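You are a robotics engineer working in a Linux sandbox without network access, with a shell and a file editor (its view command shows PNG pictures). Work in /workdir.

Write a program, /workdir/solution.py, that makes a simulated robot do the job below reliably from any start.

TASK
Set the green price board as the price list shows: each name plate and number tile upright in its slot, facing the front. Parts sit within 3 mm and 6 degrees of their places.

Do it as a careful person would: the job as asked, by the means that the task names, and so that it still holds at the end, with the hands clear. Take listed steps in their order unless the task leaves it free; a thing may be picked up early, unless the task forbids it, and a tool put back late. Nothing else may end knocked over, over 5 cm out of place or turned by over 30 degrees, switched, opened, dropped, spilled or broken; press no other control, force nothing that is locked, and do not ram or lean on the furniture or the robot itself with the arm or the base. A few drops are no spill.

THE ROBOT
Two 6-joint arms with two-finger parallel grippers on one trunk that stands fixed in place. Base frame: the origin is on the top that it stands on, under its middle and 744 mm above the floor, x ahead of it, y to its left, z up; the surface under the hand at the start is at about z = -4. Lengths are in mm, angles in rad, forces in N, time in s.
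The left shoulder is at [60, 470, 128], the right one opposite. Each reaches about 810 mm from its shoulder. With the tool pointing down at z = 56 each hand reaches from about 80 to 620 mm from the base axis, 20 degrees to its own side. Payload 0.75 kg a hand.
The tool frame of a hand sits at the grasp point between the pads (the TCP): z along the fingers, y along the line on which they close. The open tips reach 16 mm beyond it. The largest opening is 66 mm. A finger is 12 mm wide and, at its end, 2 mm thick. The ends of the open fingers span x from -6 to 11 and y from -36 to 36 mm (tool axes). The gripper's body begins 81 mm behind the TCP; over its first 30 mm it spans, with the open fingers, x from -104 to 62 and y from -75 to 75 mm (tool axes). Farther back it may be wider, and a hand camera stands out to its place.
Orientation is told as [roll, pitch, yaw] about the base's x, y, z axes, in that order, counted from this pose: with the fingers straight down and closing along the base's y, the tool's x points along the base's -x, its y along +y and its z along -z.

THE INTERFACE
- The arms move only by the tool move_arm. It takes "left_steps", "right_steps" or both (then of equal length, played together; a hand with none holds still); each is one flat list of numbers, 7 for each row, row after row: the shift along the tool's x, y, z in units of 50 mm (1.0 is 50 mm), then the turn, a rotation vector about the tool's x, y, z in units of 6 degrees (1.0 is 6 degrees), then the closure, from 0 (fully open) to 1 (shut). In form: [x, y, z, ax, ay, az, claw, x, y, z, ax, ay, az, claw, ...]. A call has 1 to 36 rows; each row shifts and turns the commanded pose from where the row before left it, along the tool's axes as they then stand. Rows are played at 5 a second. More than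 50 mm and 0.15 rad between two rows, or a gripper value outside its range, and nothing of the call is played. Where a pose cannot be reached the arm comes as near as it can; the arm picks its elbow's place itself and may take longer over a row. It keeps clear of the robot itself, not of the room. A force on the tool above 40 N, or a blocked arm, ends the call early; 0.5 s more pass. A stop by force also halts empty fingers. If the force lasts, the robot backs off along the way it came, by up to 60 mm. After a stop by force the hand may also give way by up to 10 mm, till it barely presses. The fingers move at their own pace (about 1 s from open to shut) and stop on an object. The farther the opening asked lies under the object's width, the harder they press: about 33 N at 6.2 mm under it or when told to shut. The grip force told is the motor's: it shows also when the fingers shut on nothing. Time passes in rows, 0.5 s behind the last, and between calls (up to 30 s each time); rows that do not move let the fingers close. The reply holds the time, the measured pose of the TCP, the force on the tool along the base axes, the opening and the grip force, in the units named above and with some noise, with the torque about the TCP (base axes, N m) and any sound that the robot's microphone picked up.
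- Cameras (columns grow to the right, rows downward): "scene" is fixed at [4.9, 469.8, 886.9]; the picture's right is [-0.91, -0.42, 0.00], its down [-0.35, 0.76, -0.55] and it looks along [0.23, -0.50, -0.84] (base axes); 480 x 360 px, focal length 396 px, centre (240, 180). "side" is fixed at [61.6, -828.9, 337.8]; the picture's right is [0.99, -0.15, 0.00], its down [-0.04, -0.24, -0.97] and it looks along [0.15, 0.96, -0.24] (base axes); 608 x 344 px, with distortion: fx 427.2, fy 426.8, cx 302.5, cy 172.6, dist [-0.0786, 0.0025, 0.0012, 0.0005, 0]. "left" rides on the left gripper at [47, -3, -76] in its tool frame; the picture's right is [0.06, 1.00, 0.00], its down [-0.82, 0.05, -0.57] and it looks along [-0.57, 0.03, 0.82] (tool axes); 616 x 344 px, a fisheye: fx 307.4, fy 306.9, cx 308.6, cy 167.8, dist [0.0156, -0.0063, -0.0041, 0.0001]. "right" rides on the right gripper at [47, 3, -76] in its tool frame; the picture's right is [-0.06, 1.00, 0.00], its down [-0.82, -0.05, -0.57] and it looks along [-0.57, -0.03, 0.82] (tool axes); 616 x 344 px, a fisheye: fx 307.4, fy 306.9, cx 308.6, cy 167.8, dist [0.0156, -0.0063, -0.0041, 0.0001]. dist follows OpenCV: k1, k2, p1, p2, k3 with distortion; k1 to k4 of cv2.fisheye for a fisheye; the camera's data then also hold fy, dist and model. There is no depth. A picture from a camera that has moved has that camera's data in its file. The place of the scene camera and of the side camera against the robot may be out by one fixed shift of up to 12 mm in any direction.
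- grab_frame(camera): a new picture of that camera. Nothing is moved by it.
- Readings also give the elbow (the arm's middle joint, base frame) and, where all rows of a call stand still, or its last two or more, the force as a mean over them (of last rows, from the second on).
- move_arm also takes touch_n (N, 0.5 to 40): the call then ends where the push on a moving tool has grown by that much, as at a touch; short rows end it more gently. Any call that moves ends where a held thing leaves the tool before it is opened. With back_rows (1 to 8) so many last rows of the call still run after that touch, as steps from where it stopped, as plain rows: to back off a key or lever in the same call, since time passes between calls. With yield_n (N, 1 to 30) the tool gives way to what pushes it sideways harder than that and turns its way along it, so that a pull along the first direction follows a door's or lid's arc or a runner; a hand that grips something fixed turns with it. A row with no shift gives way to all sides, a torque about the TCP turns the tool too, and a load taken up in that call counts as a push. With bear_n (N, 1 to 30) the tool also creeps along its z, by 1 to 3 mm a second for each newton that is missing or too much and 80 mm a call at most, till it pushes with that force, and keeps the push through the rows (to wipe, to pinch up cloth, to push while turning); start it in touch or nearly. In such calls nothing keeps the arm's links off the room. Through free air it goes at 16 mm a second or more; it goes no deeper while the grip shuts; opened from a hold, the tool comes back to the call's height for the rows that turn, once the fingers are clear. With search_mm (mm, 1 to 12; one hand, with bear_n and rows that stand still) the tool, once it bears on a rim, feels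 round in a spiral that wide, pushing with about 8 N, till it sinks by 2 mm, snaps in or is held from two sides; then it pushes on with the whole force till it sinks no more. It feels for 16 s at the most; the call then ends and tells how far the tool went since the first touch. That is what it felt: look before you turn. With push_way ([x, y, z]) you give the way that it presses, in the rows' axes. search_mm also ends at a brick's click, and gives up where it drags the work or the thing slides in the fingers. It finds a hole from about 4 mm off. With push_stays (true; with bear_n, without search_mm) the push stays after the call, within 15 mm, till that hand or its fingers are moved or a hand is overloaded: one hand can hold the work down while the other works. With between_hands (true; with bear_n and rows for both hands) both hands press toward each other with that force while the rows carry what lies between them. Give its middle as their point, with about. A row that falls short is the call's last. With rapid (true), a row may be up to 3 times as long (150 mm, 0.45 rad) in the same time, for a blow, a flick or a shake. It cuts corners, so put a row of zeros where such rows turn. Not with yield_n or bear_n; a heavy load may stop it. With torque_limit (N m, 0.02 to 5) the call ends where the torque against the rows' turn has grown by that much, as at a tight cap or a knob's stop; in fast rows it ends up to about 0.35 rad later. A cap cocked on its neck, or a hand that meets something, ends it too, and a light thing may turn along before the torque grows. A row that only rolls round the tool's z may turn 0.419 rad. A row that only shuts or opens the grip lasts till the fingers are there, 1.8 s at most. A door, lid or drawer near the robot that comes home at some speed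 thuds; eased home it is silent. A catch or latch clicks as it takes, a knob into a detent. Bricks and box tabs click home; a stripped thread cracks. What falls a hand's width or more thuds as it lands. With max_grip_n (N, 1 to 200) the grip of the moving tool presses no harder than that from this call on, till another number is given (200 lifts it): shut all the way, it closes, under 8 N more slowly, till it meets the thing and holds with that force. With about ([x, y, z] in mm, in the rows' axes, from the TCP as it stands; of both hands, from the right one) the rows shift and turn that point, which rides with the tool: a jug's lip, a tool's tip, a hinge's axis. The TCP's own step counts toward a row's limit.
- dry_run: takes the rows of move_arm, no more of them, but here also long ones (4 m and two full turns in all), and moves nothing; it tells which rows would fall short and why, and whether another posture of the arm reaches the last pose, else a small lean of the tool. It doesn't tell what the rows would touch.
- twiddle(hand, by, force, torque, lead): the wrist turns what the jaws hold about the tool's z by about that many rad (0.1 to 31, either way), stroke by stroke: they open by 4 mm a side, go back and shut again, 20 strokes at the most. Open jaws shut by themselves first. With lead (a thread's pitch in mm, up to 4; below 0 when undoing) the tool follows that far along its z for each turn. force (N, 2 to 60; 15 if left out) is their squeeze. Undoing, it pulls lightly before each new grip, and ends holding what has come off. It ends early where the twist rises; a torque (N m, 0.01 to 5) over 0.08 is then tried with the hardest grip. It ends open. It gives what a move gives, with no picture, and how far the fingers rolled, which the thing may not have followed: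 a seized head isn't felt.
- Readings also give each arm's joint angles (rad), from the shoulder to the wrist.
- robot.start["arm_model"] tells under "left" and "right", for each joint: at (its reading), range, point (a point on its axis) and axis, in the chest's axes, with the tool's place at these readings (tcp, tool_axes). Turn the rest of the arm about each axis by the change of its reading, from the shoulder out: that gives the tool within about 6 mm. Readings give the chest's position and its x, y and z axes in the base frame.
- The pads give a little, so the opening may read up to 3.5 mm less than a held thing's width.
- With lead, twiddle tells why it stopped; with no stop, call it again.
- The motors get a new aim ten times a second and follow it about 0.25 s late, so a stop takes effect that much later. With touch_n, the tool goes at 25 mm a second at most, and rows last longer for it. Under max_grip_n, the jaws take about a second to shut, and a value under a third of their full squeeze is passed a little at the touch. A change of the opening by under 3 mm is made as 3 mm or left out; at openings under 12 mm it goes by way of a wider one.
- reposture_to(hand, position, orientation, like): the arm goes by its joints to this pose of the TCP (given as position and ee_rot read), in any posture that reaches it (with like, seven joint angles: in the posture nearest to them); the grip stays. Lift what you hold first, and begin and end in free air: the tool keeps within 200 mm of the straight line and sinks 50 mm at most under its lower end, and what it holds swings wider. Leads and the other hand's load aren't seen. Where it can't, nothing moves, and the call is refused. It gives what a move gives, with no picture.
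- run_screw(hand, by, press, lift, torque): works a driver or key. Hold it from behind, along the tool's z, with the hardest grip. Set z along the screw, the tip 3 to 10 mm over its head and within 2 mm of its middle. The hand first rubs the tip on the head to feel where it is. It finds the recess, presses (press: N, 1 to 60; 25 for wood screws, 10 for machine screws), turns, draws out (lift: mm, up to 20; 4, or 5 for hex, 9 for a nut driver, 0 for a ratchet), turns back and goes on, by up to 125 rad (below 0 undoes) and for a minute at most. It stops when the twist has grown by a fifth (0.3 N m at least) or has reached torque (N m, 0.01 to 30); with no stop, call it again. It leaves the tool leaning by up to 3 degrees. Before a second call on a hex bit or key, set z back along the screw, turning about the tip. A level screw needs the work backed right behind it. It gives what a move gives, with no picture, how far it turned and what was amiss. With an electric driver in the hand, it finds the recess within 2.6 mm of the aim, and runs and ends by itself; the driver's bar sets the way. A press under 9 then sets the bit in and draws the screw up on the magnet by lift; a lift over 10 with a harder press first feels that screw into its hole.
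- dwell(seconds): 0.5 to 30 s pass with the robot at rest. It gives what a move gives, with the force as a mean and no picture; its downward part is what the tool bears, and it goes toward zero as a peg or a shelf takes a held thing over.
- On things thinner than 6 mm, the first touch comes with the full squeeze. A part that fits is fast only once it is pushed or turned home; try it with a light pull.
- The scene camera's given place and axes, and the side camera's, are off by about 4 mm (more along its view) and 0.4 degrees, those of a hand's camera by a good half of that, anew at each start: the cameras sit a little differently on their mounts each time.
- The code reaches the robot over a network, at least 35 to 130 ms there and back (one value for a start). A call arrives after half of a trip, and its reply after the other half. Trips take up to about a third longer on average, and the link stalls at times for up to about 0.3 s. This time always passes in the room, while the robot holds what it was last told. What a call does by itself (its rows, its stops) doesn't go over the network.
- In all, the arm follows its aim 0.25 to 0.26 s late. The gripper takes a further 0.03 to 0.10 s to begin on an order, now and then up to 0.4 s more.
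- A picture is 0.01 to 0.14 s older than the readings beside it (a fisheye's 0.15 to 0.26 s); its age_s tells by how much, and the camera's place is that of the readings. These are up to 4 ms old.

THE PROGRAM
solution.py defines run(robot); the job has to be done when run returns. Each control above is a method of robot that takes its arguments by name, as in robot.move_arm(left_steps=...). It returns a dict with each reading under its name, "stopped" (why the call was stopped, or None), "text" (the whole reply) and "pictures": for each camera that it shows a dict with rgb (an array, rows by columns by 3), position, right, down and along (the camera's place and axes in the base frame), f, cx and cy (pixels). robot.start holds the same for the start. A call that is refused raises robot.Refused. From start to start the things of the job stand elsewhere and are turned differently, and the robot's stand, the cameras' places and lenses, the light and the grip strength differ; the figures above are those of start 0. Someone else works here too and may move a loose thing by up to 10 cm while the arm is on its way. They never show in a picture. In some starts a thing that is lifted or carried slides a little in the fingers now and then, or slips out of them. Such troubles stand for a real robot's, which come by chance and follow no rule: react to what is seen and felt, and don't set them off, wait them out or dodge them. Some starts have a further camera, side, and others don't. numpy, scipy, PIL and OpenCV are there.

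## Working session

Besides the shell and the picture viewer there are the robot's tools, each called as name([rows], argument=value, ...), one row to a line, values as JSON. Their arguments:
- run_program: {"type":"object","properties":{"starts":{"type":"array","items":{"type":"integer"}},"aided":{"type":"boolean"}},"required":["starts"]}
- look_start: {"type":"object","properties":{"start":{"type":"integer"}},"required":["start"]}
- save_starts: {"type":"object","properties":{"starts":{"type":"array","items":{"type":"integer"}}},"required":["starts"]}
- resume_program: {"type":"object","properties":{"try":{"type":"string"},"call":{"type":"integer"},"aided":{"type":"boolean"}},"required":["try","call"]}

Start 0 reads:
time_s: 0.0
left_position: [289.5, 18.5, 234.8]
left_ee_rot: [0.016, 0.007, -0.002]
left_contact_force: [0.7, 0.1, 0.0]
left_moment: [0.02, -0.02, 0.01]
left_opening: 65.9
left_grip_force: 0.0
left_joint angles: [1.1, 0.644, 0.0, 0.578, 0.0, 1.936, 1.1]
left_elbow: [163.0, 266.9, 332.0]
right_position: [305.7, -285.8, 333.6]
right_ee_rot: [-0.005, 0.009, 0.0]
right_contact_force: [0.4, -1.3, -0.1]
right_moment: [0.0, 0.02, -0.02]
right_opening: 65.9
right_grip_force: 0.0
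right_joint angles: [0.642, -0.108, 0.0, 1.337, 0.002, 1.925, 0.642]
right_elbow: [81.0, -453.9, 432.9]
chest position: [0.2, 0.1, 128.0]
chest axes: [[1.0, -0.0003, 0.0], [0.0003, 1.0, 0.0], [0.0, 0.0, 1.0]]
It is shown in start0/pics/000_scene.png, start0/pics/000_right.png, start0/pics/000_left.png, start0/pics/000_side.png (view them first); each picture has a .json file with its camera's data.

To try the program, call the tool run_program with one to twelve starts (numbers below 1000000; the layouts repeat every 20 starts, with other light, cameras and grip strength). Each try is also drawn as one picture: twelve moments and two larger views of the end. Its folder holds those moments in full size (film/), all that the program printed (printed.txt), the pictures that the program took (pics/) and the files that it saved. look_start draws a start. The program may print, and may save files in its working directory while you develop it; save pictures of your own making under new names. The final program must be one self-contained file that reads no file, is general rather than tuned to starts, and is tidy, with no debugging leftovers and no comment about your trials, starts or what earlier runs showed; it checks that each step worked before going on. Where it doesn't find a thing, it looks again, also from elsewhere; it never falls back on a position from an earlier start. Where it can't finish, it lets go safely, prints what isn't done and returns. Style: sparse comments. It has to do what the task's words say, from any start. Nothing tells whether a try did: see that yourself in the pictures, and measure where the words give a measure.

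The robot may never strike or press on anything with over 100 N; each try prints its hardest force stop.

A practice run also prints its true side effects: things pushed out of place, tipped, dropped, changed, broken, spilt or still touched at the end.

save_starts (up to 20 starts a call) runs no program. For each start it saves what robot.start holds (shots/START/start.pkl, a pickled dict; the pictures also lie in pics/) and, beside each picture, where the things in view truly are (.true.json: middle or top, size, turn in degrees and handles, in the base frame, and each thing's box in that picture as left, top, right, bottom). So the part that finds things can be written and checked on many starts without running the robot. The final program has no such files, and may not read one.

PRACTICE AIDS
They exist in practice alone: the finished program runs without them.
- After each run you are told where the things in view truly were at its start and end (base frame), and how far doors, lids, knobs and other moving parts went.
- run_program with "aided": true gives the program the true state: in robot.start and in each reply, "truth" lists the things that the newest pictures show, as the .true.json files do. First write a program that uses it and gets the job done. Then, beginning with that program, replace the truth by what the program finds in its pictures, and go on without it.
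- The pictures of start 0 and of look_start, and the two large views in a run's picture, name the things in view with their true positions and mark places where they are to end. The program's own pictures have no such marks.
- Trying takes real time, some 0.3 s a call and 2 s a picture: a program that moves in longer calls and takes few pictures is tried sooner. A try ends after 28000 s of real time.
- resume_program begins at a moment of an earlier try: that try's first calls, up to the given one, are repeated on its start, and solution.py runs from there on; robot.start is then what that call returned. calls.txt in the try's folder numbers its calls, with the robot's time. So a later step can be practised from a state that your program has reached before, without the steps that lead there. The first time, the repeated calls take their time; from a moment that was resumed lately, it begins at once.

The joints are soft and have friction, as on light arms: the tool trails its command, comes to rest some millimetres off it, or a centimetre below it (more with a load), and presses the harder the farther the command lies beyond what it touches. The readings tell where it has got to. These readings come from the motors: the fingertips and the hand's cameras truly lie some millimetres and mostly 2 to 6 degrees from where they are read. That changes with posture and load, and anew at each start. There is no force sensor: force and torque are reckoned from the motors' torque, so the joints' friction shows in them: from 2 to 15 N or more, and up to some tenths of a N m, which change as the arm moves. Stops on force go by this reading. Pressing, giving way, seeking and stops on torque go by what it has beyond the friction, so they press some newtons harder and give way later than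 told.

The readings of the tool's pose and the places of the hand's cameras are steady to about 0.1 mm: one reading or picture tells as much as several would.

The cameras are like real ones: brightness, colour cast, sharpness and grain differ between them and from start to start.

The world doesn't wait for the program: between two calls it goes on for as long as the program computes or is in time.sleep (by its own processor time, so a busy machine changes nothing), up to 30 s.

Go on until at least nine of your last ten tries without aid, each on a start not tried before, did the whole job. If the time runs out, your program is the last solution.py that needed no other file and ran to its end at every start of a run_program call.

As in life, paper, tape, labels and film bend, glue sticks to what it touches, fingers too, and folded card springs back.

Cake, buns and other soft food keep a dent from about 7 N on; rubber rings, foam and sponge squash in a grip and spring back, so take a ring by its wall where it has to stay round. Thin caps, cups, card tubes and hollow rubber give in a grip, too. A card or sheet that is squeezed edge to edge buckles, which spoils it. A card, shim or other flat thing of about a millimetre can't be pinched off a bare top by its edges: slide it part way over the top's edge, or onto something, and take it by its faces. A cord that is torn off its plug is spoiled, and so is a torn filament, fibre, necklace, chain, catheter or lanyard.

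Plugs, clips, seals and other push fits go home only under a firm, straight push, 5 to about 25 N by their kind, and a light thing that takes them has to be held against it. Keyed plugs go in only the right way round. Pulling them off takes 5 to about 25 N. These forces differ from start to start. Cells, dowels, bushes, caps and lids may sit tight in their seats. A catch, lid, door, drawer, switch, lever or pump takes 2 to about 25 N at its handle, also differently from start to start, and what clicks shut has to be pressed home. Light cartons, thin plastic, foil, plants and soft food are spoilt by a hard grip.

```bash
cd /workdir; ls -laR . | head -50; for f in start0/pics/*.json; do echo $f; cat $f; echo; done; nproc; free -g; python3 -V
```

```text
.:
total 16
drwxr-xr-x  4 agent agent 4096 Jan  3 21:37 .
drwxr-xr-x 22 root  root  4096 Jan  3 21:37 ..
drwxr-xr-x  2 agent agent 4096 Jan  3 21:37 pics
drwxr-xr-x  3 agent agent 4096 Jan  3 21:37 start0

./pics:
total 8
drwxr-xr-x 2 agent agent 4096 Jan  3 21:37 .
drwxr-xr-x 4 agent agent 4096 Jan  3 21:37 ..

./start0:
total 12
drwxr-xr-x 3 agent agent 4096 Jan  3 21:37 .
drwxr-xr-x 4 agent agent 4096 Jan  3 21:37 ..
drwxr-xr-x 2 agent agent 4096 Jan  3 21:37 pics

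./start0/pics:
total 1204
drwxr-xr-x 2 agent agent   4096 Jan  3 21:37 .
drwxr-xr-x 3 agent agent   4096 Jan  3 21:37 ..
-rw-r--r-- 1 agent agent    269 Jan  1  1970 000_left.json
-rw-r--r-- 1 agent agent 306098 Jan  1  1970 000_left.png
-rw-r--r-- 1 agent agent    275 Jan  1  1970 000_right.json
-rw-r--r-- 1 agent agent 283109 Jan  1  1970 000_right.png
-rw-r--r-- 1 agent agent    194 Jan  1  1970 000_scene.json
-rw-r--r-- 1 agent agent 282109 Jan  1  1970 000_scene.png
-rw-r--r-- 1 agent agent    273 Jan  1  1970 000_side.json
-rw-r--r-- 1 agent agent 329234 Jan  1  1970 000_side.png
start0/pics/000_left.json
{"position": [243.4, 14.4, 311.1], "right": [-0.058, 0.9983, 0.0147], "down": [0.8222, 0.0394, 0.5679], "along": [0.5663, 0.0451, -0.823], "f": 307.4, "cx": 308.6, "cy": 167.8, "fy": 306.9, "dist": [0.0156, -0.0063, -0.0041, 0.0001], "model": "fisheye", "age_s": 0.182}
start0/pics/000_right.json
{"position": [259.4, -282.4, 411.3], "right": [0.0602, 0.9982, -0.0071], "down": [0.8232, -0.0456, 0.5659], "along": [0.5646, -0.0399, -0.8245], "f": 307.4, "cx": 308.6, "cy": 167.8, "fy": 306.9, "dist": [0.0156, -0.0063, -0.0041, 0.0001], "model": "fisheye", "age_s": 0.253}
start0/pics/000_scene.json
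{"position": [4.9, 469.8, 886.9], "right": [-0.9067, -0.4217, 0.0], "down": [-0.3523, 0.7573, -0.5499], "along": [0.2319, -0.4986, -0.8352], "f": 395.6, "cx": 240.0, "cy": 180.0, "age_s": 0.074}
start0/pics/000_side.json
{"position": [61.6, -828.9, 337.8], "right": [0.9882, -0.1533, 0.0], "down": [-0.0368, -0.2374, -0.9707], "along": [0.1489, 0.9592, -0.2402], "f": 427.2, "cx": 302.5, "cy": 172.6, "fy": 426.8, "dist": [-0.0786, 0.0025, 0.0012, 0.0005, 0], "model": "radial", "age_s": 0.076}
2
               total        used        free      shared  buff/cache   available
Mem:               3           0           3           0           0           3
Swap:              0           0           0
Python 3.13.15
```

View /workdir/start0/pics/000_scene.png

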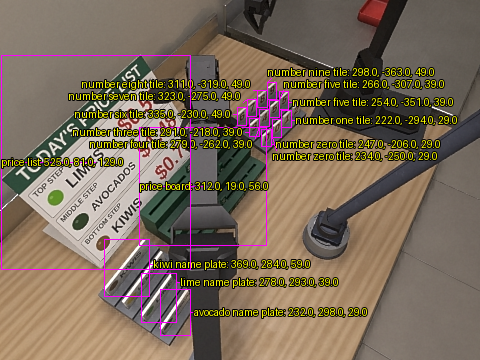

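View /workdir/start0/pics/000_right.png

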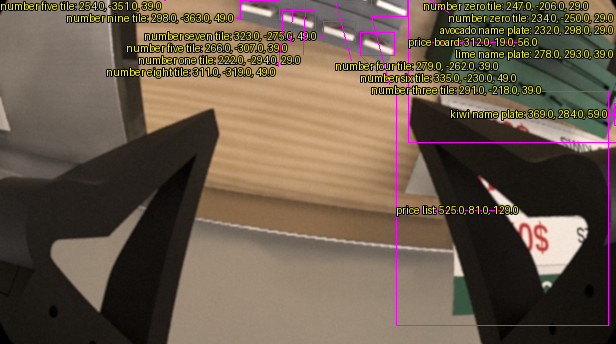

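View /workdir/start0/pics/000_left.png

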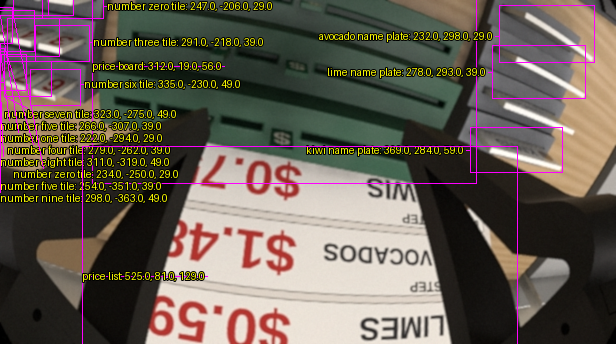

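View /workdir/start0/pics/000_side.png

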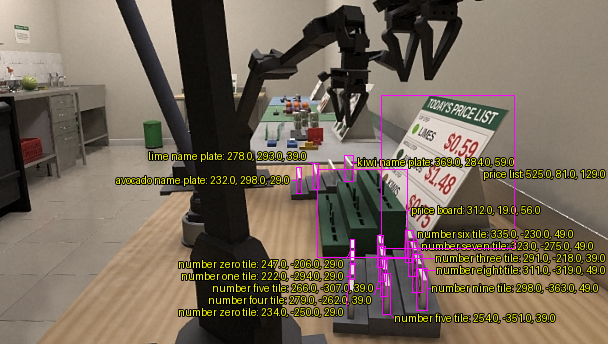

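save_starts(starts=[0,1,2,3,4,5,6,7,8,9,10,11,12,13,14,15,16,17,18,19])

```text
shots/0: start.pkl, pics/000_scene.true.json, pics/000_right.true.json, pics/000_left.true.json, pics/000_side.true.json
shots/1: start.pkl, pics/000_scene.true.json, pics/000_right.true.json, pics/000_left.true.json, pics/000_side.true.json
shots/2: start.pkl, pics/000_scene.true.json, pics/000_right.true.json, pics/000_left.true.json, pics/000_side.true.json
shots/3: start.pkl, pics/000_scene.true.json, pics/000_right.true.json, pics/000_left.true.json, pics/000_side.true.json
shots/4: start.pkl, pics/000_scene.true.json, pics/000_right.true.json, pics/000_left.true.json, pics/000_side.true.json
shots/5: start.pkl, pics/000_scene.true.json, pics/000_right.true.json, pics/000_left.true.json, pics/000_side.true.json
shots/6: start.pkl, pics/000_scene.true.json, pics/000_right.true.json, pics/000_left.true.json, pics/000_side.true.json
shots/7: start.pkl, pics/000_scene.true.json, pics/000_right.true.json, pics/000_left.true.json, pics/000_side.true.json
shots/8: start.pkl, pics/000_scene.true.json, pics/000_right.true.json, pics/000_left.true.json, pics/000_side.true.json
shots/9: start.pkl, pics/000_scene.true.json, pics/000_right.true.json, pics/000_left.true.json, pics/000_side.true.json
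shots/10: start.pkl, pics/000_scene.true.json, pics/000_right.true.json, pics/000_left.true.json, pics/000_side.true.json
shots/11: start.pkl, pics/000_scene.true.json, pics/000_right.true.json, pics/000_left.true.json, pics/000_side.true.json
shots/12: start.pkl, pics/000_scene.true.json, pics/000_right.true.json, pics/000_left.true.json, pics/000_side.true.json
shots/13: start.pkl, pics/000_scene.true.json, pics/000_right.true.json, pics/000_left.true.json, pics/000_side.true.json
shots/14: start.pkl, pics/000_scene.true.json, pics/000_right.true.json, pics/000_left.true.json, pics/000_side.true.json
shots/15: start.pkl, pics/000_scene.true.json, pics/000_right.true.json, pics/000_left.true.json, pics/000_side.true.json
shots/16: start.pkl, pics/000_scene.true.json, pics/000_right.true.json, pics/000_left.true.json, pics/000_side.true.json
shots/17: start.pkl, pics/000_scene.true.json, pics/000_right.true.json, pics/000_left.true.json, pics/000_side.true.json
shots/18: start.pkl, pics/000_scene.true.json, pics/000_right.true.json, pics/000_left.true.json, pics/000_side.true.json
shots/19: start.pkl, pics/000_scene.true.json, pics/000_right.true.json, pics/000_left.true.json, pics/000_side.true.json
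```

```bash
cd /workdir; ls -R shots/0; cat shots/0/pics/000_scene.true.json; python3 -c "
import pickle
s=pickle.load(open('shots/0/start.pkl','rb'))
for k,v in s.items():
    if k!='pictures': print(k,':',v)
for k,v in s['pictures'].items(): print(k,{a:(b if a!='rgb' else b.shape) for a,b in v.items()})
"; pip list 2>/dev/null; fc-list | head -50
```

```text
shots/0:
pics
start.pkl

shots/0/pics:
000_left.json
000_left.png
000_left.true.json
000_right.json
000_right.png
000_right.true.json
000_scene.json
000_scene.png
000_scene.true.json
000_side.json
000_side.png
000_side.true.json
{"time_s": 0.0, "things": [{"name": "price board", "centre": [312.0, 19.0, 56.0], "size": [324.0, 150.0, 120.0], "yaw": -99.0, "tilt": 0, "foot_top_z": [-4.0, 116.0], "box": [139, 127, 266, 245]}, {"name": "kiwi name plate", "centre": [369.0, 284.0, 59.0], "size": [130.0, 6.0, 52.0], "yaw": -96.0, "tilt": 0, "foot_top_z": [33.0, 85.0], "box": [104, 239, 149, 296]}, {"name": "number zero tile", "centre": [247.0, -206.0, 29.0], "size": [34.0, 6.0, 52.0], "yaw": -106.0, "tilt": 0, "foot_top_z": [3.0, 55.0], "box": [261, 129, 271, 146]}, {"name": "number seven tile", "centre": [323.0, -275.0, 49.0], "size": [34.0, 6.0, 52.0], "yaw": -106.0, "tilt": 0, "foot_top_z": [23.0, 75.0], "box": [247, 99, 256, 116]}, {"name": "number five tile", "centre": [266.0, -307.0, 39.0], "size": [34.0, 6.0, 52.0], "yaw": -106.0, "tilt": 0, "foot_top_z": [13.0, 65.0], "box": [269, 100, 279, 117]}, {"name": "avocado name plate", "centre": [232.0, 298.0, 29.0], "size": [130.0, 6.0, 52.0], "yaw": -96.0, "tilt": 0, "foot_top_z": [3.0, 55.0], "box": [160, 289, 190, 335]}, {"name": "number one tile", "centre": [222.0, -294.0, 29.0], "size": [34.0, 6.0, 52.0], "yaw": -106.0, "tilt": 0, "foot_top_z": [3.0, 55.0], "box":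 [281, 110, 291, 127]}, {"name": "number four tile", "centre": [279.0, -262.0, 39.0], "size": [34.0, 6.0, 52.0], "yaw": -106.0, "tilt": 0, "foot_top_z": [13.0, 65.0], "box": [259, 109, 269, 126]}, {"name": "number eight tile", "centre": [311.0, -319.0, 49.0], "size": [34.0, 6.0, 52.0], "yaw": -106.0, "tilt": 0, "foot_top_z": [23.0, 75.0], "box": [257, 90, 267, 107]}, {"name": "lime name plate", "centre": [278.0, 293.0, 39.0], "size": [130.0, 6.0, 52.0], "yaw": -96.0, "tilt": 0, "foot_top_z": [13.0, 65.0], "box": [141, 273, 176, 322]}, {"name": "number zero tile", "centre": [234.0, -250.0, 29.0], "size": [34.0, 6.0, 52.0], "yaw": -106.0, "tilt": 0, "foot_top_z": [3.0, 55.0], "box": [272, 119, 281, 137]}, {"name": "number five tile", "centre": [254.0, -351.0, 39.0], "size": [34.0, 6.0, 52.0], "yaw": -106.0, "tilt": 0, "foot_top_z": [13.0, 65.0], "box": [279, 91, 288, 109]}, {"name": "number nine tile", "centre": [298.0, -363.0, 49.0], "size": [34.0, 6.0, 52.0], "yaw": -106.0, "tilt": 0, "foot_top_z": [23.0, 75.0], "box": [267, 82, 276, 99]}, {"name": "price list", "centre": [525.0, 81.0, 129.0], "size": [420.0, 193.0, 265.0], "yaw": -96.0, "tilt": 0, "foot_top_z": [-4.0, 261.0], "box": [1, 55, 190, 269]}, {"name": "number six tile", "centre": [335.0, -230.0, 49.0], "size": [34.0, 6.0, 52.0], "yaw": -106.0, "tilt": 0, "foot_top_z": [23.0, 75.0], "box": [237, 107, 246, 125]}, {"name": "number three tile", "centre": [291.0, -218.0, 39.0], "size": [34.0, 6.0, 52.0], "yaw": -106.0, "tilt": 0, "foot_top_z": [13.0, 65.0], "box": [249, 118, 259, 136]}]}stopped : None
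text : time_s: 0.0
left_position: [289.5, 18.5, 234.8]
left_ee_rot: [0.016, 0.007, -0.002]
left_contact_force: [0.7, 0.1, 0.0]
left_moment: [0.02, -0.02, 0.01]
left_opening: 65.9
left_grip_force: 0.0
left_joint angles: [1.1, 0.644, 0.0, 0.578, 0.0, 1.936, 1.1]
left_elbow: [163.0, 266.9, 332.0]
right_position: [305.7, -285.8, 333.6]
right_ee_rot: [-0.005, 0.009, 0.0]
right_contact_force: [0.4, -1.3, -0.1]
right_moment: [0.0, 0.02, -0.02]
right_opening: 65.9
right_grip_force: 0.0
right_joint angles: [0.642, -0.108, 0.0, 1.337, 0.002, 1.925, 0.642]
right_elbow: [81.0, -453.9, 432.9]
chest position: [0.2, 0.1, 128.0]
chest axes: [[1.0, -0.0003, 0.0], [0.0003, 1.0, 0.0], [0.0, 0.0, 1.0]]
time_s : 0.0
left_position : [289.5, 18.5, 234.8]
left_ee_rot : [0.016, 0.007, -0.002]
left_contact_force : [0.7, 0.1, 0.0]
left_moment : [0.02, -0.02, 0.01]
left_opening : 65.9
left_grip_force : 0.0
left_joint angles : [1.1, 0.644, 0.0, 0.578, 0.0, 1.936, 1.1]
left_elbow : [163.0, 266.9, 332.0]
right_position : [305.7, -285.8, 333.6]
right_ee_rot : [-0.005, 0.009, 0.0]
right_contact_force : [0.4, -1.3, -0.1]
right_moment : [0.0, 0.02, -0.02]
right_opening : 65.9
right_grip_force : 0.0
right_joint angles : [0.642, -0.108, 0.0, 1.337, 0.002, 1.925, 0.642]
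right_elbow : [81.0, -453.9, 432.9]
chest position : [0.2, 0.1, 128.0]
chest axes : [[1.0, -0.0003, 0.0], [0.0003, 1.0, 0.0], [0.0, 0.0, 1.0]]
arm_model : {'left': {'at': [1.10026, 0.64472, 0.0, 0.57788, 0.00052, 1.93627, 1.09886], 'range': [[-3.05433, 3.05433], [-1.81514, 1.22173], [0.0, 0.0], [0.03491, 3.10669], [-3.05433, 3.05433], [-1.8326, 2.19911], [-3.05433, 3.05433]], 'point': [[60.0, 470.0, -48.0], [60.0, 470.0, 0.0], [60.0, 470.0, 0.0], [163.3, 266.9, 204.0], [248.6, 99.3, 272.2], [291.2, 15.5, 306.4], [290.3, 17.1, 201.6]], 'axis': [[0.0, 0.0, -1.0], [0.8913, 0.4534, 0.0], [0.0, 0.0, 0.0], [0.8913, 0.4534, 0.0], [-0.4262, 0.8378, -0.3411], [0.8914, 0.4533, -0.0005], [0.0083, -0.0152, 0.9999]], 'slides': [False, False, False, False, False, False, False], 'tcp': [289.6, 18.6, 106.6], 'tool_axes': [[-1.0, 0.0007, 0.0075], [0.0008, 0.9999, 0.0152], [-0.0075, 0.0152, -0.9999]]}, 'right': {'at': [0.64228, -0.10838, 0.0, 1.33692, 0.00192, 1.92423, 0.64176], 'range': [[-3.05433, 3.05433], [-1.81514, 1.22173], [0.0, 0.0], [0.03491, 3.10669], [-3.05433, 3.05433], [-1.8326, 2.19911], [-3.05433, 3.05433]], 'point': [[60.0, -470.0, -48.0], [60.0, -470.0, 0.0], [60.0, -470.0, 0.0], [81.4, -454.0, 304.7], [232.3, -341.1, 371.8], [307.7, -284.7, 405.4], [306.7, -285.3, 300.6]], 'axis': [[0.0, 0.0, 1.0], [-0.599, 0.8008, 0.0], [0.0, 0.0, 0.0], [-0.599, 0.8008, 0.0], [0.7543, 0.5643, 0.3355], [-0.5995, 0.8004, 0.0018], [-0.0101, -0.0054, -0.9999]], 'slides': [False, False, False, False, False, False, False], 'tcp': [305.8, -285.8, 205.6], 'tool_axes': [[-1.0, -0.0002, 0.0093], [-0.0003, 1.0, -0.0054], [-0.0093, -0.0054, -0.9999]]}}
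scene {'position': array([  4.9, 469.8, 886.9]), 'right': array([-0.9067, -0.4217,  0.    ]), 'down': array([-0.3523,  0.7573, -0.5499]), 'along': array([ 0.2319, -0.4986, -0.8352]), 'f': 395.6, 'cx': 240.0, 'cy': 180.0, 'age_s': 0.074, 'rgb': (360, 480, 3)}
right {'position': array([ 259.4, -282.4,  411.3]), 'right': array([ 0.0602,  0.9982, -0.0071]), 'down': array([ 0.8232, -0.0456,  0.5659]), 'along': array([ 0.5646, -0.0399, -0.8245]), 'f': 307.4, 'cx': 308.6, 'cy': 167.8, 'fy': 306.9, 'dist': array([ 0.0156, -0.0063, -0.0041,  0.0001]), 'model': 'fisheye', 'age_s': 0.253, 'rgb': (344, 616, 3)}
left {'position': array([243.4,  14.4, 311.1]), 'right': array([-0.058 ,  0.9983,  0.0147]), 'down': array([0.8222, 0.0394, 0.5679]), 'along': array([ 0.5663,  0.0451, -0.823 ]), 'f': 307.4, 'cx': 308.6, 'cy': 167.8, 'fy': 306.9, 'dist': array([ 0.0156, -0.0063, -0.0041,  0.0001]), 'model': 'fisheye', 'age_s': 0.182, 'rgb': (344, 616, 3)}
side {'position': array([  61.6, -828.9,  337.8]), 'right': array([ 0.9882, -0.1533,  0.    ]), 'down': array([-0.0368, -0.2374, -0.9707]), 'along': array([ 0.1489,  0.9592, -0.2402]), 'f': 427.2, 'cx': 302.5, 'cy': 172.6, 'fy': 426.8, 'dist': array([-0.0786,  0.0025,  0.0012,  0.0005,  0.    ]), 'model': 'radial', 'age_s': 0.076, 'rgb': (344, 608, 3)}bash: fc-list: command not found
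```

```bash
cd /workdir; mkdir -p v; cat > mont.py <<'E'
import cv2,numpy as np,sys
def mont(ims,nc,out,sc=1):
    ims=[cv2.imread(i) if isinstance(i,str) else i for i in ims]
    ims=[cv2.cvtColor(i,cv2.COLOR_GRAY2BGR) if i.ndim==2 else i for i in ims]
    if sc!=1: ims=[cv2.resize(i,None,fx=sc,fy=sc,interpolation=cv2.INTER_CUBIC if sc>1 else cv2.INTER_AREA) for i in ims]
    h=max(i.shape[0] for i in ims);w=max(i.shape[1] for i in ims)
    nr=(len(ims)+nc-1)//nc
    M=np.zeros((nr*h,nc*w,3),np.uint8)
    for k,i in enumerate(ims):
        M[k//nc*h:k//nc*h+i.shape[0],k%nc*w:k%nc*w+i.shape[1]]=i
    cv2.imwrite(out,M)
if __name__=='__main__':
    mont(sys.argv[4:],int(sys.argv[2]),sys.argv[1],float(sys.argv[3]))
E
python3 mont.py v/a.png 3 1.3 $(for i in 0 1 2 3 4 5 6 7 8; do echo shots/$i/pics/000_scene.png; done)
```

```text
(no output)
```

View /workdir/v/a.png

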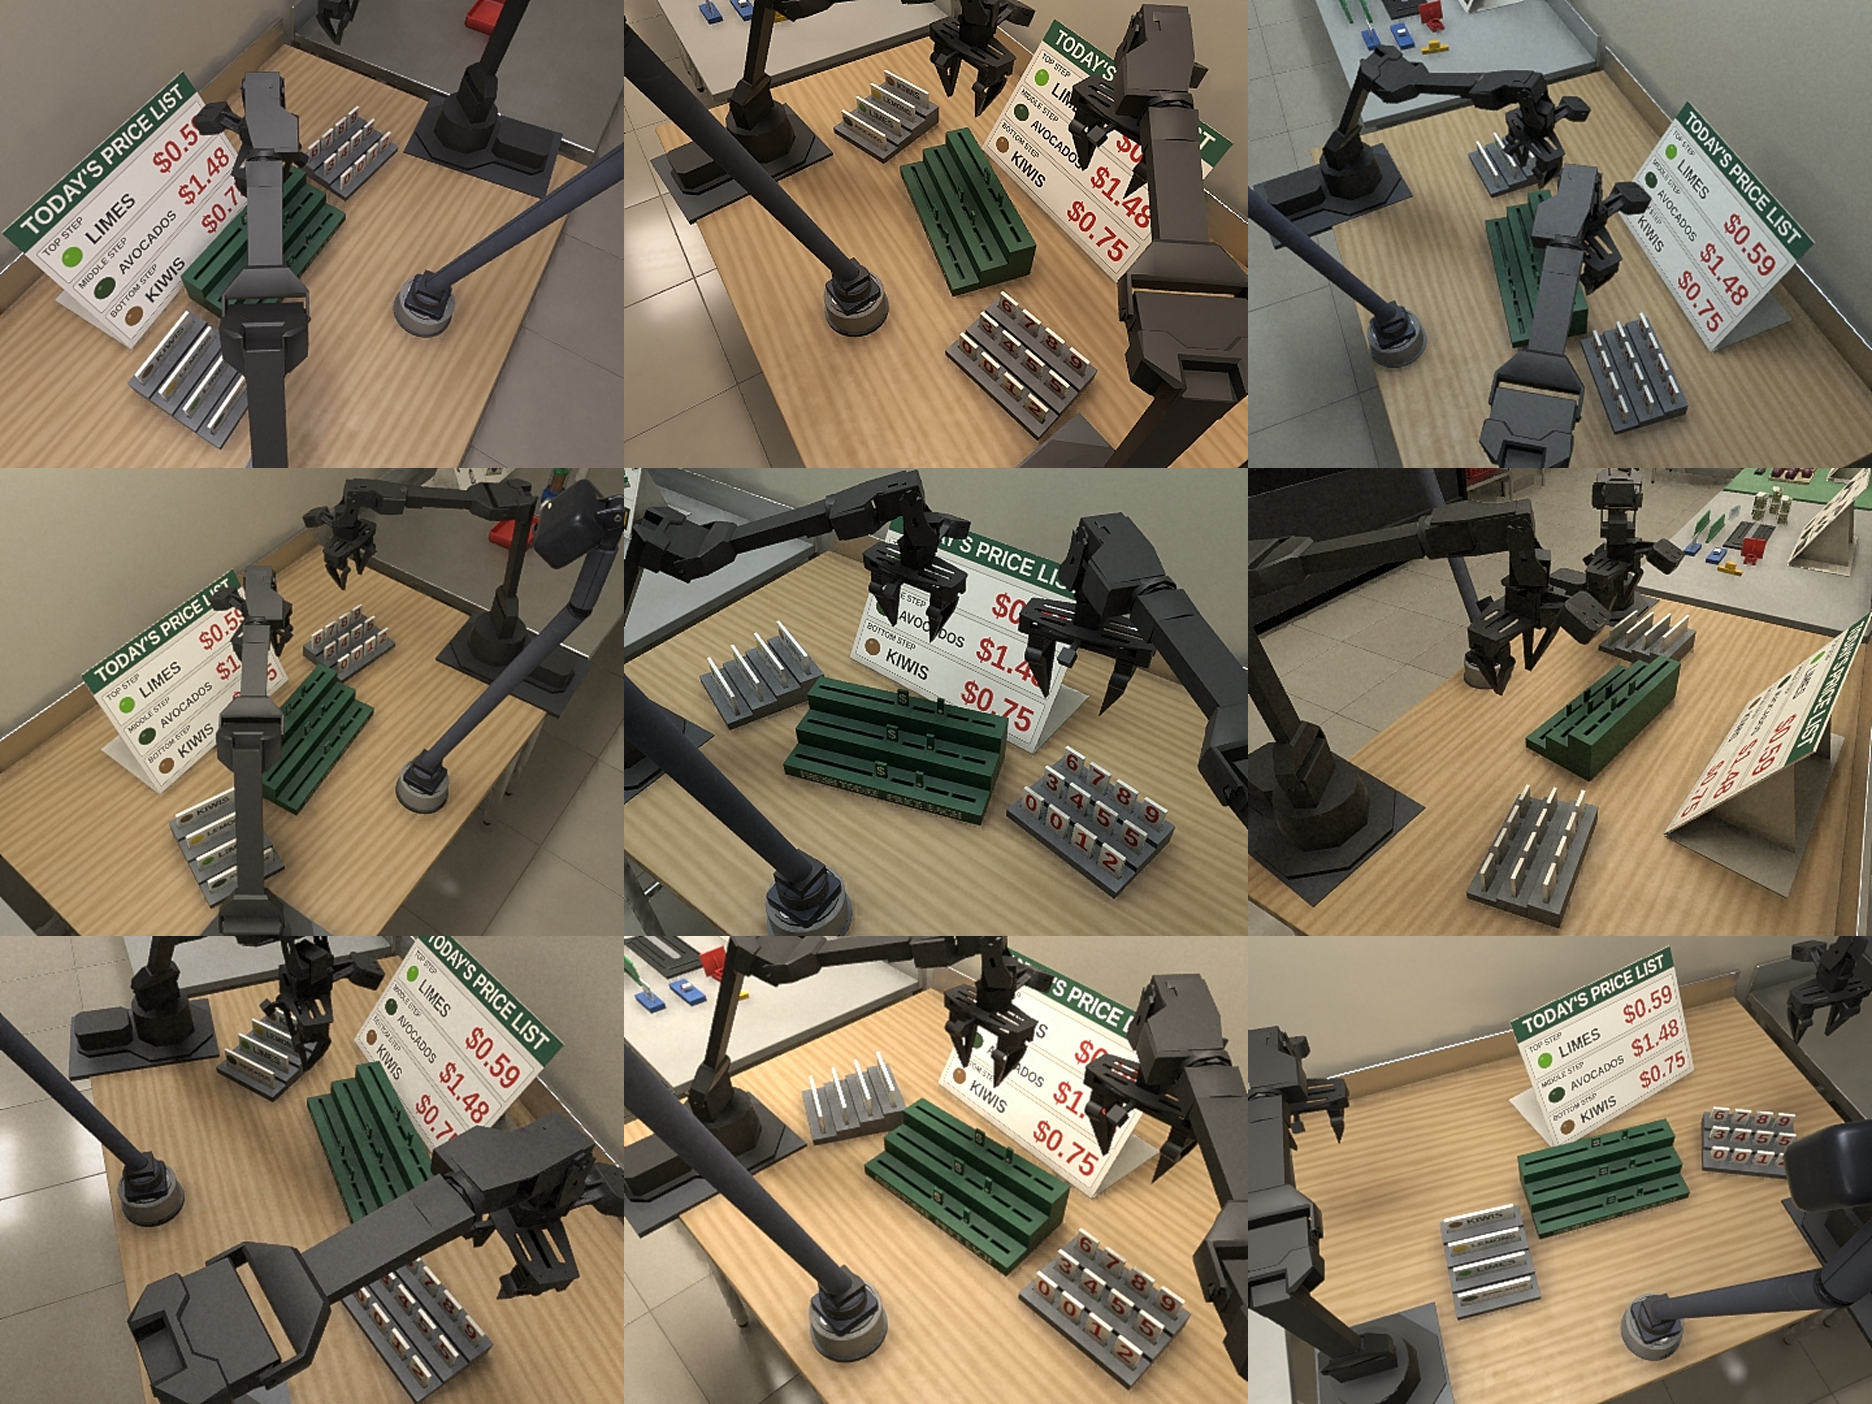

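```bash
cd /workdir; python3 mont.py v/a.png 4 1.0 $(for i in 9 10 11 12 13 14 15 16 17 18 19; do echo shots/$i/pics/000_scene.png; done)
python3 - <<'E'
import json,glob,pickle,numpy as np
for i in range(20):
    T={}
    for f in glob.glob(f'shots/{i}/pics/*.true.json'):
        for t in json.load(open(f))['things']:
            T[(t['name'],tuple(t['centre']))]=t
    s=pickle.load(open(f'shots/{i}/start.pkl','rb'))
    print(i,s['left_position'],s['right_position'],s['chest position'],list(s['pictures']),s['pictures']['scene']['position'],s['pictures']['scene']['f'],s['pictures']['left']['f'],s['pictures']['left']['rgb'].shape,s['pictures']['left'].get('model'))
    for k,t in sorted(T.items()):
        if 'tile' not in k[0] or 'six' in k[0] or 'two' in k[0]: print('    ',t['name'],t['centre'],t['size'],t['yaw'])
E
python3 -c "
import cv2,scipy,PIL,numpy;print(cv2.__version__,scipy.__version__,PIL.__version__,numpy.__version__)"; find / -name "*.ttf" -o -name "*.otf" 2>/dev/null | head; which gcc g++
```

```text
0 [289.5, 18.5, 234.8] [305.7, -285.8, 333.6] [0.2, 0.1, 128.0] ['scene', 'right', 'left', 'side'] [  4.9 469.8 886.9] 395.6 307.4 (344, 616, 3) fisheye
     avocado name plate [232.0, 298.0, 29.0] [130.0, 6.0, 52.0] -96.0
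     kiwi name plate [369.0, 284.0, 59.0] [130.0, 6.0, 52.0] -96.0
     lime name plate [278.0, 293.0, 39.0] [130.0, 6.0, 52.0] -96.0
     number six tile [335.0, -230.0, 49.0] [34.0, 6.0, 52.0] -106.0
     price board [312.0, 19.0, 56.0] [324.0, 150.0, 120.0] -99.0
     price list [525.0, 81.0, 129.0] [420.0, 193.0, 265.0] -96.0
1 [283.4, 64.8, 270.3] [286.5, -209.0, 317.7] [-0.1, -0.3, 128.1] ['scene', 'right', 'left', 'side'] [-194.6 -469.7  816.3] 422.0 307.4 (344, 616, 3) fisheye
     avocado name plate [244.0, 351.0, 25.0] [130.0, 6.0, 52.0] -78.0
     kiwi name plate [379.0, 380.0, 55.0] [130.0, 6.0, 52.0] -78.0
     lime name plate [289.0, 360.0, 35.0] [130.0, 6.0, 52.0] -78.0
     number six tile [184.0, -177.0, 45.0] [34.0, 6.0, 52.0] -84.0
     price board [268.0, 47.0, 52.0] [324.0, 150.0, 120.0] -109.0
     price list [512.0, -39.0, 125.0] [420.0, 193.0, 265.0] -95.0
2 [346.0, 76.2, 236.7] [274.4, -224.9, 307.0] [-0.2, 0.0, 128.0] ['scene', 'right', 'left', 'side'] [ -49.2 -734.9 1097.7] 494.5 307.4 (344, 616, 3) fisheye
     avocado name plate [354.0, 342.0, 30.0] [130.0, 6.0, 52.0] -94.0
     kiwi name plate [492.0, 333.0, 60.0] [130.0, 6.0, 52.0] -94.0
     lime name plate [400.0, 339.0, 40.0] [130.0, 6.0, 52.0] -94.0
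     number six tile [417.0, -228.0, 50.0] [34.0, 6.0, 52.0] -102.0
     number two tile [298.0, -343.0, 30.0] [34.0, 6.0, 52.0] -102.0
     price board [306.0, 15.0, 57.0] [324.0, 150.0, 120.0] -105.0
3 [348.6, 64.1, 231.2] [348.8, -231.1, 254.1] [0.1, 0.0, 128.1] ['scene', 'right', 'left', 'side'] [-272.2  745.7 1135.6] 494.5 307.4 (344, 616, 3) fisheye
     avocado name plate [176.0, 372.0, 25.0] [130.0, 6.0, 52.0] -113.0
     kiwi name plate [303.0, 318.0, 55.0] [130.0, 6.0, 52.0] -113.0
     lime name plate [218.0, 354.0, 35.0] [130.0, 6.0, 52.0] -113.0
     number six tile [417.0, -203.0, 45.0] [34.0, 6.0, 52.0] -101.0
     price board [261.0, 46.0, 52.0] [324.0, 150.0, 120.0] -87.0
     price list [527.0, 115.0, 125.0] [420.0, 193.0, 265.0] -92.0
4 [347.2, 72.8, 237.8] [290.5, -202.9, 270.1] [-0.1, -0.2, 128.0] ['scene', 'right', 'left', 'side'] [-298.7 -378.1  760.9] 494.5 307.4 (344, 616, 3) fisheye
     avocado name plate [241.0, 412.0, 31.0] [130.0, 6.0, 52.0] -114.0
     kiwi name plate [368.0, 355.0, 61.0] [130.0, 6.0, 52.0] -114.0
     lime name plate [284.0, 393.0, 41.0] [130.0, 6.0, 52.0] -114.0
     number six tile [391.0, -190.0, 51.0] [34.0, 6.0, 52.0] -104.0
     price board [280.0, 62.0, 58.0] [324.0, 150.0, 120.0] -75.0
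     price list [538.0, 88.0, 131.0] [420.0, 193.0, 265.0] -96.0
5 [289.1, 32.5, 237.0] [314.2, -276.7, 280.0] [-0.1, 0.1, 128.0] ['scene', 'right', 'left', 'side'] [ 657.4 -698.5  649.7] 388.9 307.4 (344, 616, 3) fisheye
     avocado name plate [183.0, 312.0, 31.0] [130.0, 6.0, 52.0] -93.0
     kiwi name plate [321.0, 306.0, 61.0] [130.0, 6.0, 52.0] -93.0
     lime name plate [229.0, 310.0, 41.0] [130.0, 6.0, 52.0] -93.0
     number six tile [407.0, -261.0, 51.0] [34.0, 6.0, 52.0] -75.0
     price board [305.0, 6.0, 58.0] [324.0, 150.0, 120.0] -95.0
6 [288.9, 34.6, 261.7] [414.0, -376.0, 257.8] [-0.2, -0.0, 127.9] ['scene', 'right', 'left', 'side'] [ 134.9 -620.2  813.6] 427.6 307.4 (344, 616, 3) fisheye
     avocado name plate [222.0, 267.0, 25.0] [130.0, 6.0, 52.0] -49.0
     kiwi name plate [327.0, 356.0, 55.0] [130.0, 6.0, 52.0] -49.0
     lime name plate [257.0, 297.0, 35.0] [130.0, 6.0, 52.0] -49.0
     number six tile [391.0, -246.0, 45.0] [34.0, 6.0, 52.0] -71.0
     number two tile [350.0, -407.0, 25.0] [34.0, 6.0, 52.0] -71.0
     price board [401.0, 8.0, 52.0] [324.0, 150.0, 120.0] -88.0
7 [343.6, 87.8, 231.8] [301.6, -185.6, 272.1] [0.2, -0.1, 128.2] ['scene', 'right', 'left', 'side'] [-212.4 -411.4  756.5] 459.0 307.4 (344, 616, 3) fisheye
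     avocado name plate [230.0, 414.0, 25.0] [130.0, 6.0, 52.0] -115.0
     kiwi name plate [355.0, 354.0, 55.0] [130.0, 6.0, 52.0] -115.0
     lime name plate [272.0, 394.0, 35.0] [130.0, 6.0, 52.0] -115.0
     number six tile [328.0, -156.0, 45.0] [34.0, 6.0, 52.0] -89.0
     price board [290.0, 75.0, 52.0] [324.0, 150.0, 120.0] -86.0
8 [395.7, 469.4, 255.9] [367.9, -449.5, 259.6] [0.1, -0.0, 128.0] ['scene', 'right', 'left', 'side'] [-245.6  249.2  964.6] 415.2 307.4 (344, 616, 3) fisheye
     avocado name plate [140.0, 250.0, 28.0] [130.0, 6.0, 52.0] -93.0
     kiwi name plate [278.0, 243.0, 58.0] [130.0, 6.0, 52.0] -93.0
     lime name plate [186.0, 248.0, 38.0] [130.0, 6.0, 52.0] -93.0
     number six tile [378.0, -313.0, 48.0] [34.0, 6.0, 52.0] -115.0
     number two tile [237.0, -400.0, 28.0] [34.0, 6.0, 52.0] -115.0
     price board [307.0, -20.0, 55.0] [324.0, 150.0, 120.0] -90.0
9 [343.4, 86.4, 238.8] [310.3, -171.4, 239.3] [-0.3, 0.0, 128.0] ['scene', 'right', 'left', 'side'] [-835.3  658.9 1338.7] 494.5 307.4 (344, 616, 3) fisheye
     avocado name plate [246.0, 388.0, 31.0] [130.0, 6.0, 52.0] -74.0
     kiwi name plate [378.0, 427.0, 61.0] [130.0, 6.0, 52.0] -74.0
     lime name plate [290.0, 401.0, 41.0] [130.0, 6.0, 52.0] -74.0
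     number six tile [350.0, -154.0, 51.0] [34.0, 6.0, 52.0] -84.0
     price board [246.0, 67.0, 58.0] [324.0, 150.0, 120.0] -78.0
10 [345.1, 81.5, 236.1] [280.3, -217.7, 295.2] [0.0, -0.0, 128.1] ['scene', 'right', 'left', 'side'] [ 317.  -767.6  636.5] 388.5 307.4 (344, 616, 3) fisheye
     avocado name plate [275.0, 316.0, 30.0] [130.0, 6.0, 52.0] -65.0
     kiwi name plate [400.0, 376.0, 60.0] [130.0, 6.0, 52.0] -65.0
     lime name plate [317.0, 336.0, 40.0] [130.0, 6.0, 52.0] -65.0
     number six tile [410.0, -236.0, 50.0] [34.0, 6.0, 52.0] -88.0
     price board [311.0, 38.0, 57.0] [324.0, 150.0, 120.0] -92.0
     price list [575.0, 88.0, 130.0] [420.0, 193.0, 265.0] -101.0
11 [340.0, 100.7, 237.1] [306.0, -179.3, 290.5] [0.1, -0.0, 128.2] ['scene', 'right', 'left', 'side'] [632.5 704.8 662.3] 420.5 307.4 (344, 616, 3) fisheye
     avocado name plate [231.0, 391.0, 30.0] [130.0, 6.0, 52.0] -97.0
     kiwi name plate [368.0, 374.0, 60.0] [130.0, 6.0, 52.0] -97.0
     lime name plate [276.0, 385.0, 40.0] [130.0, 6.0, 52.0] -97.0
     number six tile [349.0, -166.0, 50.0] [34.0, 6.0, 52.0] -71.0
     price board [345.0, 79.0, 57.0] [324.0, 150.0, 120.0] -53.0
12 [331.0, 125.9, 236.5] [291.3, -202.7, 309.0] [0.1, 0.1, 128.0] ['scene', 'right', 'left', 'side'] [-328.3  935.9 1471.1] 494.5 307.4 (344, 616, 3) fisheye
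     avocado name plate [187.0, 398.0, 30.0] [130.0, 6.0, 52.0] -106.0
     kiwi name plate [320.0, 359.0, 60.0] [130.0, 6.0, 52.0] -106.0
     lemon name plate [276.0, 372.0, 50.0] [130.0, 6.0, 52.0] -106.0
     lime name plate [232.0, 385.0, 40.0] [130.0, 6.0, 52.0] -106.0
     number six tile [421.0, -186.0, 50.0] [34.0, 6.0, 52.0] -79.0
     price board [366.0, 72.0, 57.0] [324.0, 150.0, 120.0] -79.0
13 [349.3, 58.6, 238.1] [302.2, -185.9, 290.0] [-0.1, -0.1, 128.0] ['scene', 'right', 'left', 'side'] [-295.5  560.8  747.1] 421.7 307.4 (344, 616, 3) fisheye
     avocado name plate [208.0, 310.0, 32.0] [130.0, 6.0, 52.0] -59.0
     kiwi name plate [327.0, 380.0, 62.0] [130.0, 6.0, 52.0] -59.0
     lime name plate [248.0, 333.0, 42.0] [130.0, 6.0, 52.0] -59.0
     number six tile [208.0, -152.0, 52.0] [34.0, 6.0, 52.0] -84.0
     price board [324.0, 28.0, 59.0] [324.0, 150.0, 120.0] -89.0
     price list [577.0, -18.0, 131.0] [420.0, 193.0, 265.0] -88.0
14 [290.8, 7.0, 237.3] [339.7, -308.3, 238.7] [0.2, 0.1, 127.7] ['scene', 'right', 'left', 'side'] [-144.4  404.6  874.2] 454.1 307.4 (344, 616, 3) fisheye
     avocado name plate [248.0, 335.0, 31.0] [130.0, 6.0, 52.0] -91.0
     kiwi name plate [386.0, 333.0, 61.0] [130.0, 6.0, 52.0] -91.0
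     lime name plate [294.0, 335.0, 41.0] [130.0, 6.0, 52.0] -91.0
     number six tile [435.0, -271.0, 51.0] [34.0, 6.0, 52.0] -86.0
     number two tile [354.0, -415.0, 31.0] [34.0, 6.0, 52.0] -86.0
     price board [303.0, 13.0, 58.0] [324.0, 150.0, 120.0] -100.0
15 [338.6, 104.3, 236.1] [346.4, -234.1, 237.7] [0.1, 0.0, 127.8] ['scene', 'right', 'left', 'side'] [-535.2  808.2 1456.2] 494.5 307.4 (344, 616, 3) fisheye
     avocado name plate [224.0, 363.0, 29.0] [130.0, 6.0, 52.0] -88.0
     kiwi name plate [362.0, 368.0, 59.0] [130.0, 6.0, 52.0] -88.0
     lime name plate [270.0, 365.0, 39.0] [130.0, 6.0, 52.0] -88.0
     number six tile [315.0, -185.0, 49.0] [34.0, 6.0, 52.0] -94.0
     price board [304.0, 65.0, 56.0] [324.0, 150.0, 120.0] 93.0
     price list [498.0, 42.0, 128.0] [420.0, 193.0, 265.0] -89.0
16 [345.2, 80.1, 230.6] [311.0, -170.1, 266.8] [-0.1, 0.2, 128.1] ['scene', 'right', 'left', 'side'] [-515.3  686.3 1493.7] 494.5 307.4 (344, 616, 3) fisheye
     avocado name plate [240.0, 351.0, 25.0] [130.0, 6.0, 52.0] -82.0
     kiwi name plate [376.0, 371.0, 55.0] [130.0, 6.0, 52.0] -82.0
     lime name plate [285.0, 358.0, 35.0] [130.0, 6.0, 52.0] -82.0
     number six tile [371.0, -189.0, 45.0] [34.0, 6.0, 52.0] -117.0
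     price board [313.0, 82.0, 52.0] [324.0, 150.0, 120.0] -94.0
     price list [534.0, 21.0, 124.0] [420.0, 193.0, 265.0] -86.0
17 [349.7, 58.9, 236.4] [303.9, -288.8, 332.1] [-0.1, 0.1, 128.1] ['scene', 'right', 'left', 'side'] [-244.1 -564.7  655.2] 488.4 307.4 (344, 616, 3) fisheye
     avocado name plate [207.0, 346.0, 31.0] [130.0, 6.0, 52.0] -86.0
     kiwi name plate [345.0, 357.0, 61.0] [130.0, 6.0, 52.0] -86.0
     lime name plate [253.0, 350.0, 41.0] [130.0, 6.0, 52.0] -86.0
     number six tile [297.0, -210.0, 51.0] [34.0, 6.0, 52.0] -90.0
     price board [291.0, 41.0, 58.0] [324.0, 150.0, 120.0] -82.0
     price list [530.0, 101.0, 130.0] [420.0, 193.0, 265.0] -86.0
18 [349.4, 60.0, 239.2] [303.1, -183.6, 296.0] [-0.3, -0.0, 128.1] ['scene', 'right', 'left', 'side'] [-403.8  896.6 1459.4] 494.5 307.4 (344, 616, 3) fisheye
     avocado name plate [327.0, 396.0, 33.0] [130.0, 6.0, 52.0] -114.0
     kiwi name plate [453.0, 340.0, 63.0] [130.0, 6.0, 52.0] -114.0
     lime name plate [369.0, 377.0, 43.0] [130.0, 6.0, 52.0] -114.0
     number six tile [309.0, -225.0, 53.0] [34.0, 6.0, 52.0] -88.0
     price board [370.0, 57.0, 60.0] [324.0, 150.0, 120.0] -85.0
19 [289.6, 21.1, 237.5] [345.6, -307.3, 240.5] [-0.1, -0.1, 127.9] ['scene', 'right', 'left', 'side'] [-262.7 1295.  1122.2] 494.5 307.4 (344, 616, 3) fisheye
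     avocado name plate [333.0, 334.0, 32.0] [130.0, 6.0, 52.0] -69.0
     kiwi name plate [462.0, 383.0, 62.0] [130.0, 6.0, 52.0] -69.0
     lime name plate [376.0, 350.0, 42.0] [130.0, 6.0, 52.0] -69.0
     number six tile [360.0, -232.0, 52.0] [34.0, 6.0, 52.0] -104.0
     price board [348.0, 34.0, 59.0] [324.0, 150.0, 120.0] -107.0
4.12.0 1.16.1 12.3.0 2.3.5
which: no g++ in (/usr/local/sbin:/usr/local/bin:/usr/sbin:/usr/bin:/sbin:/bin)
```

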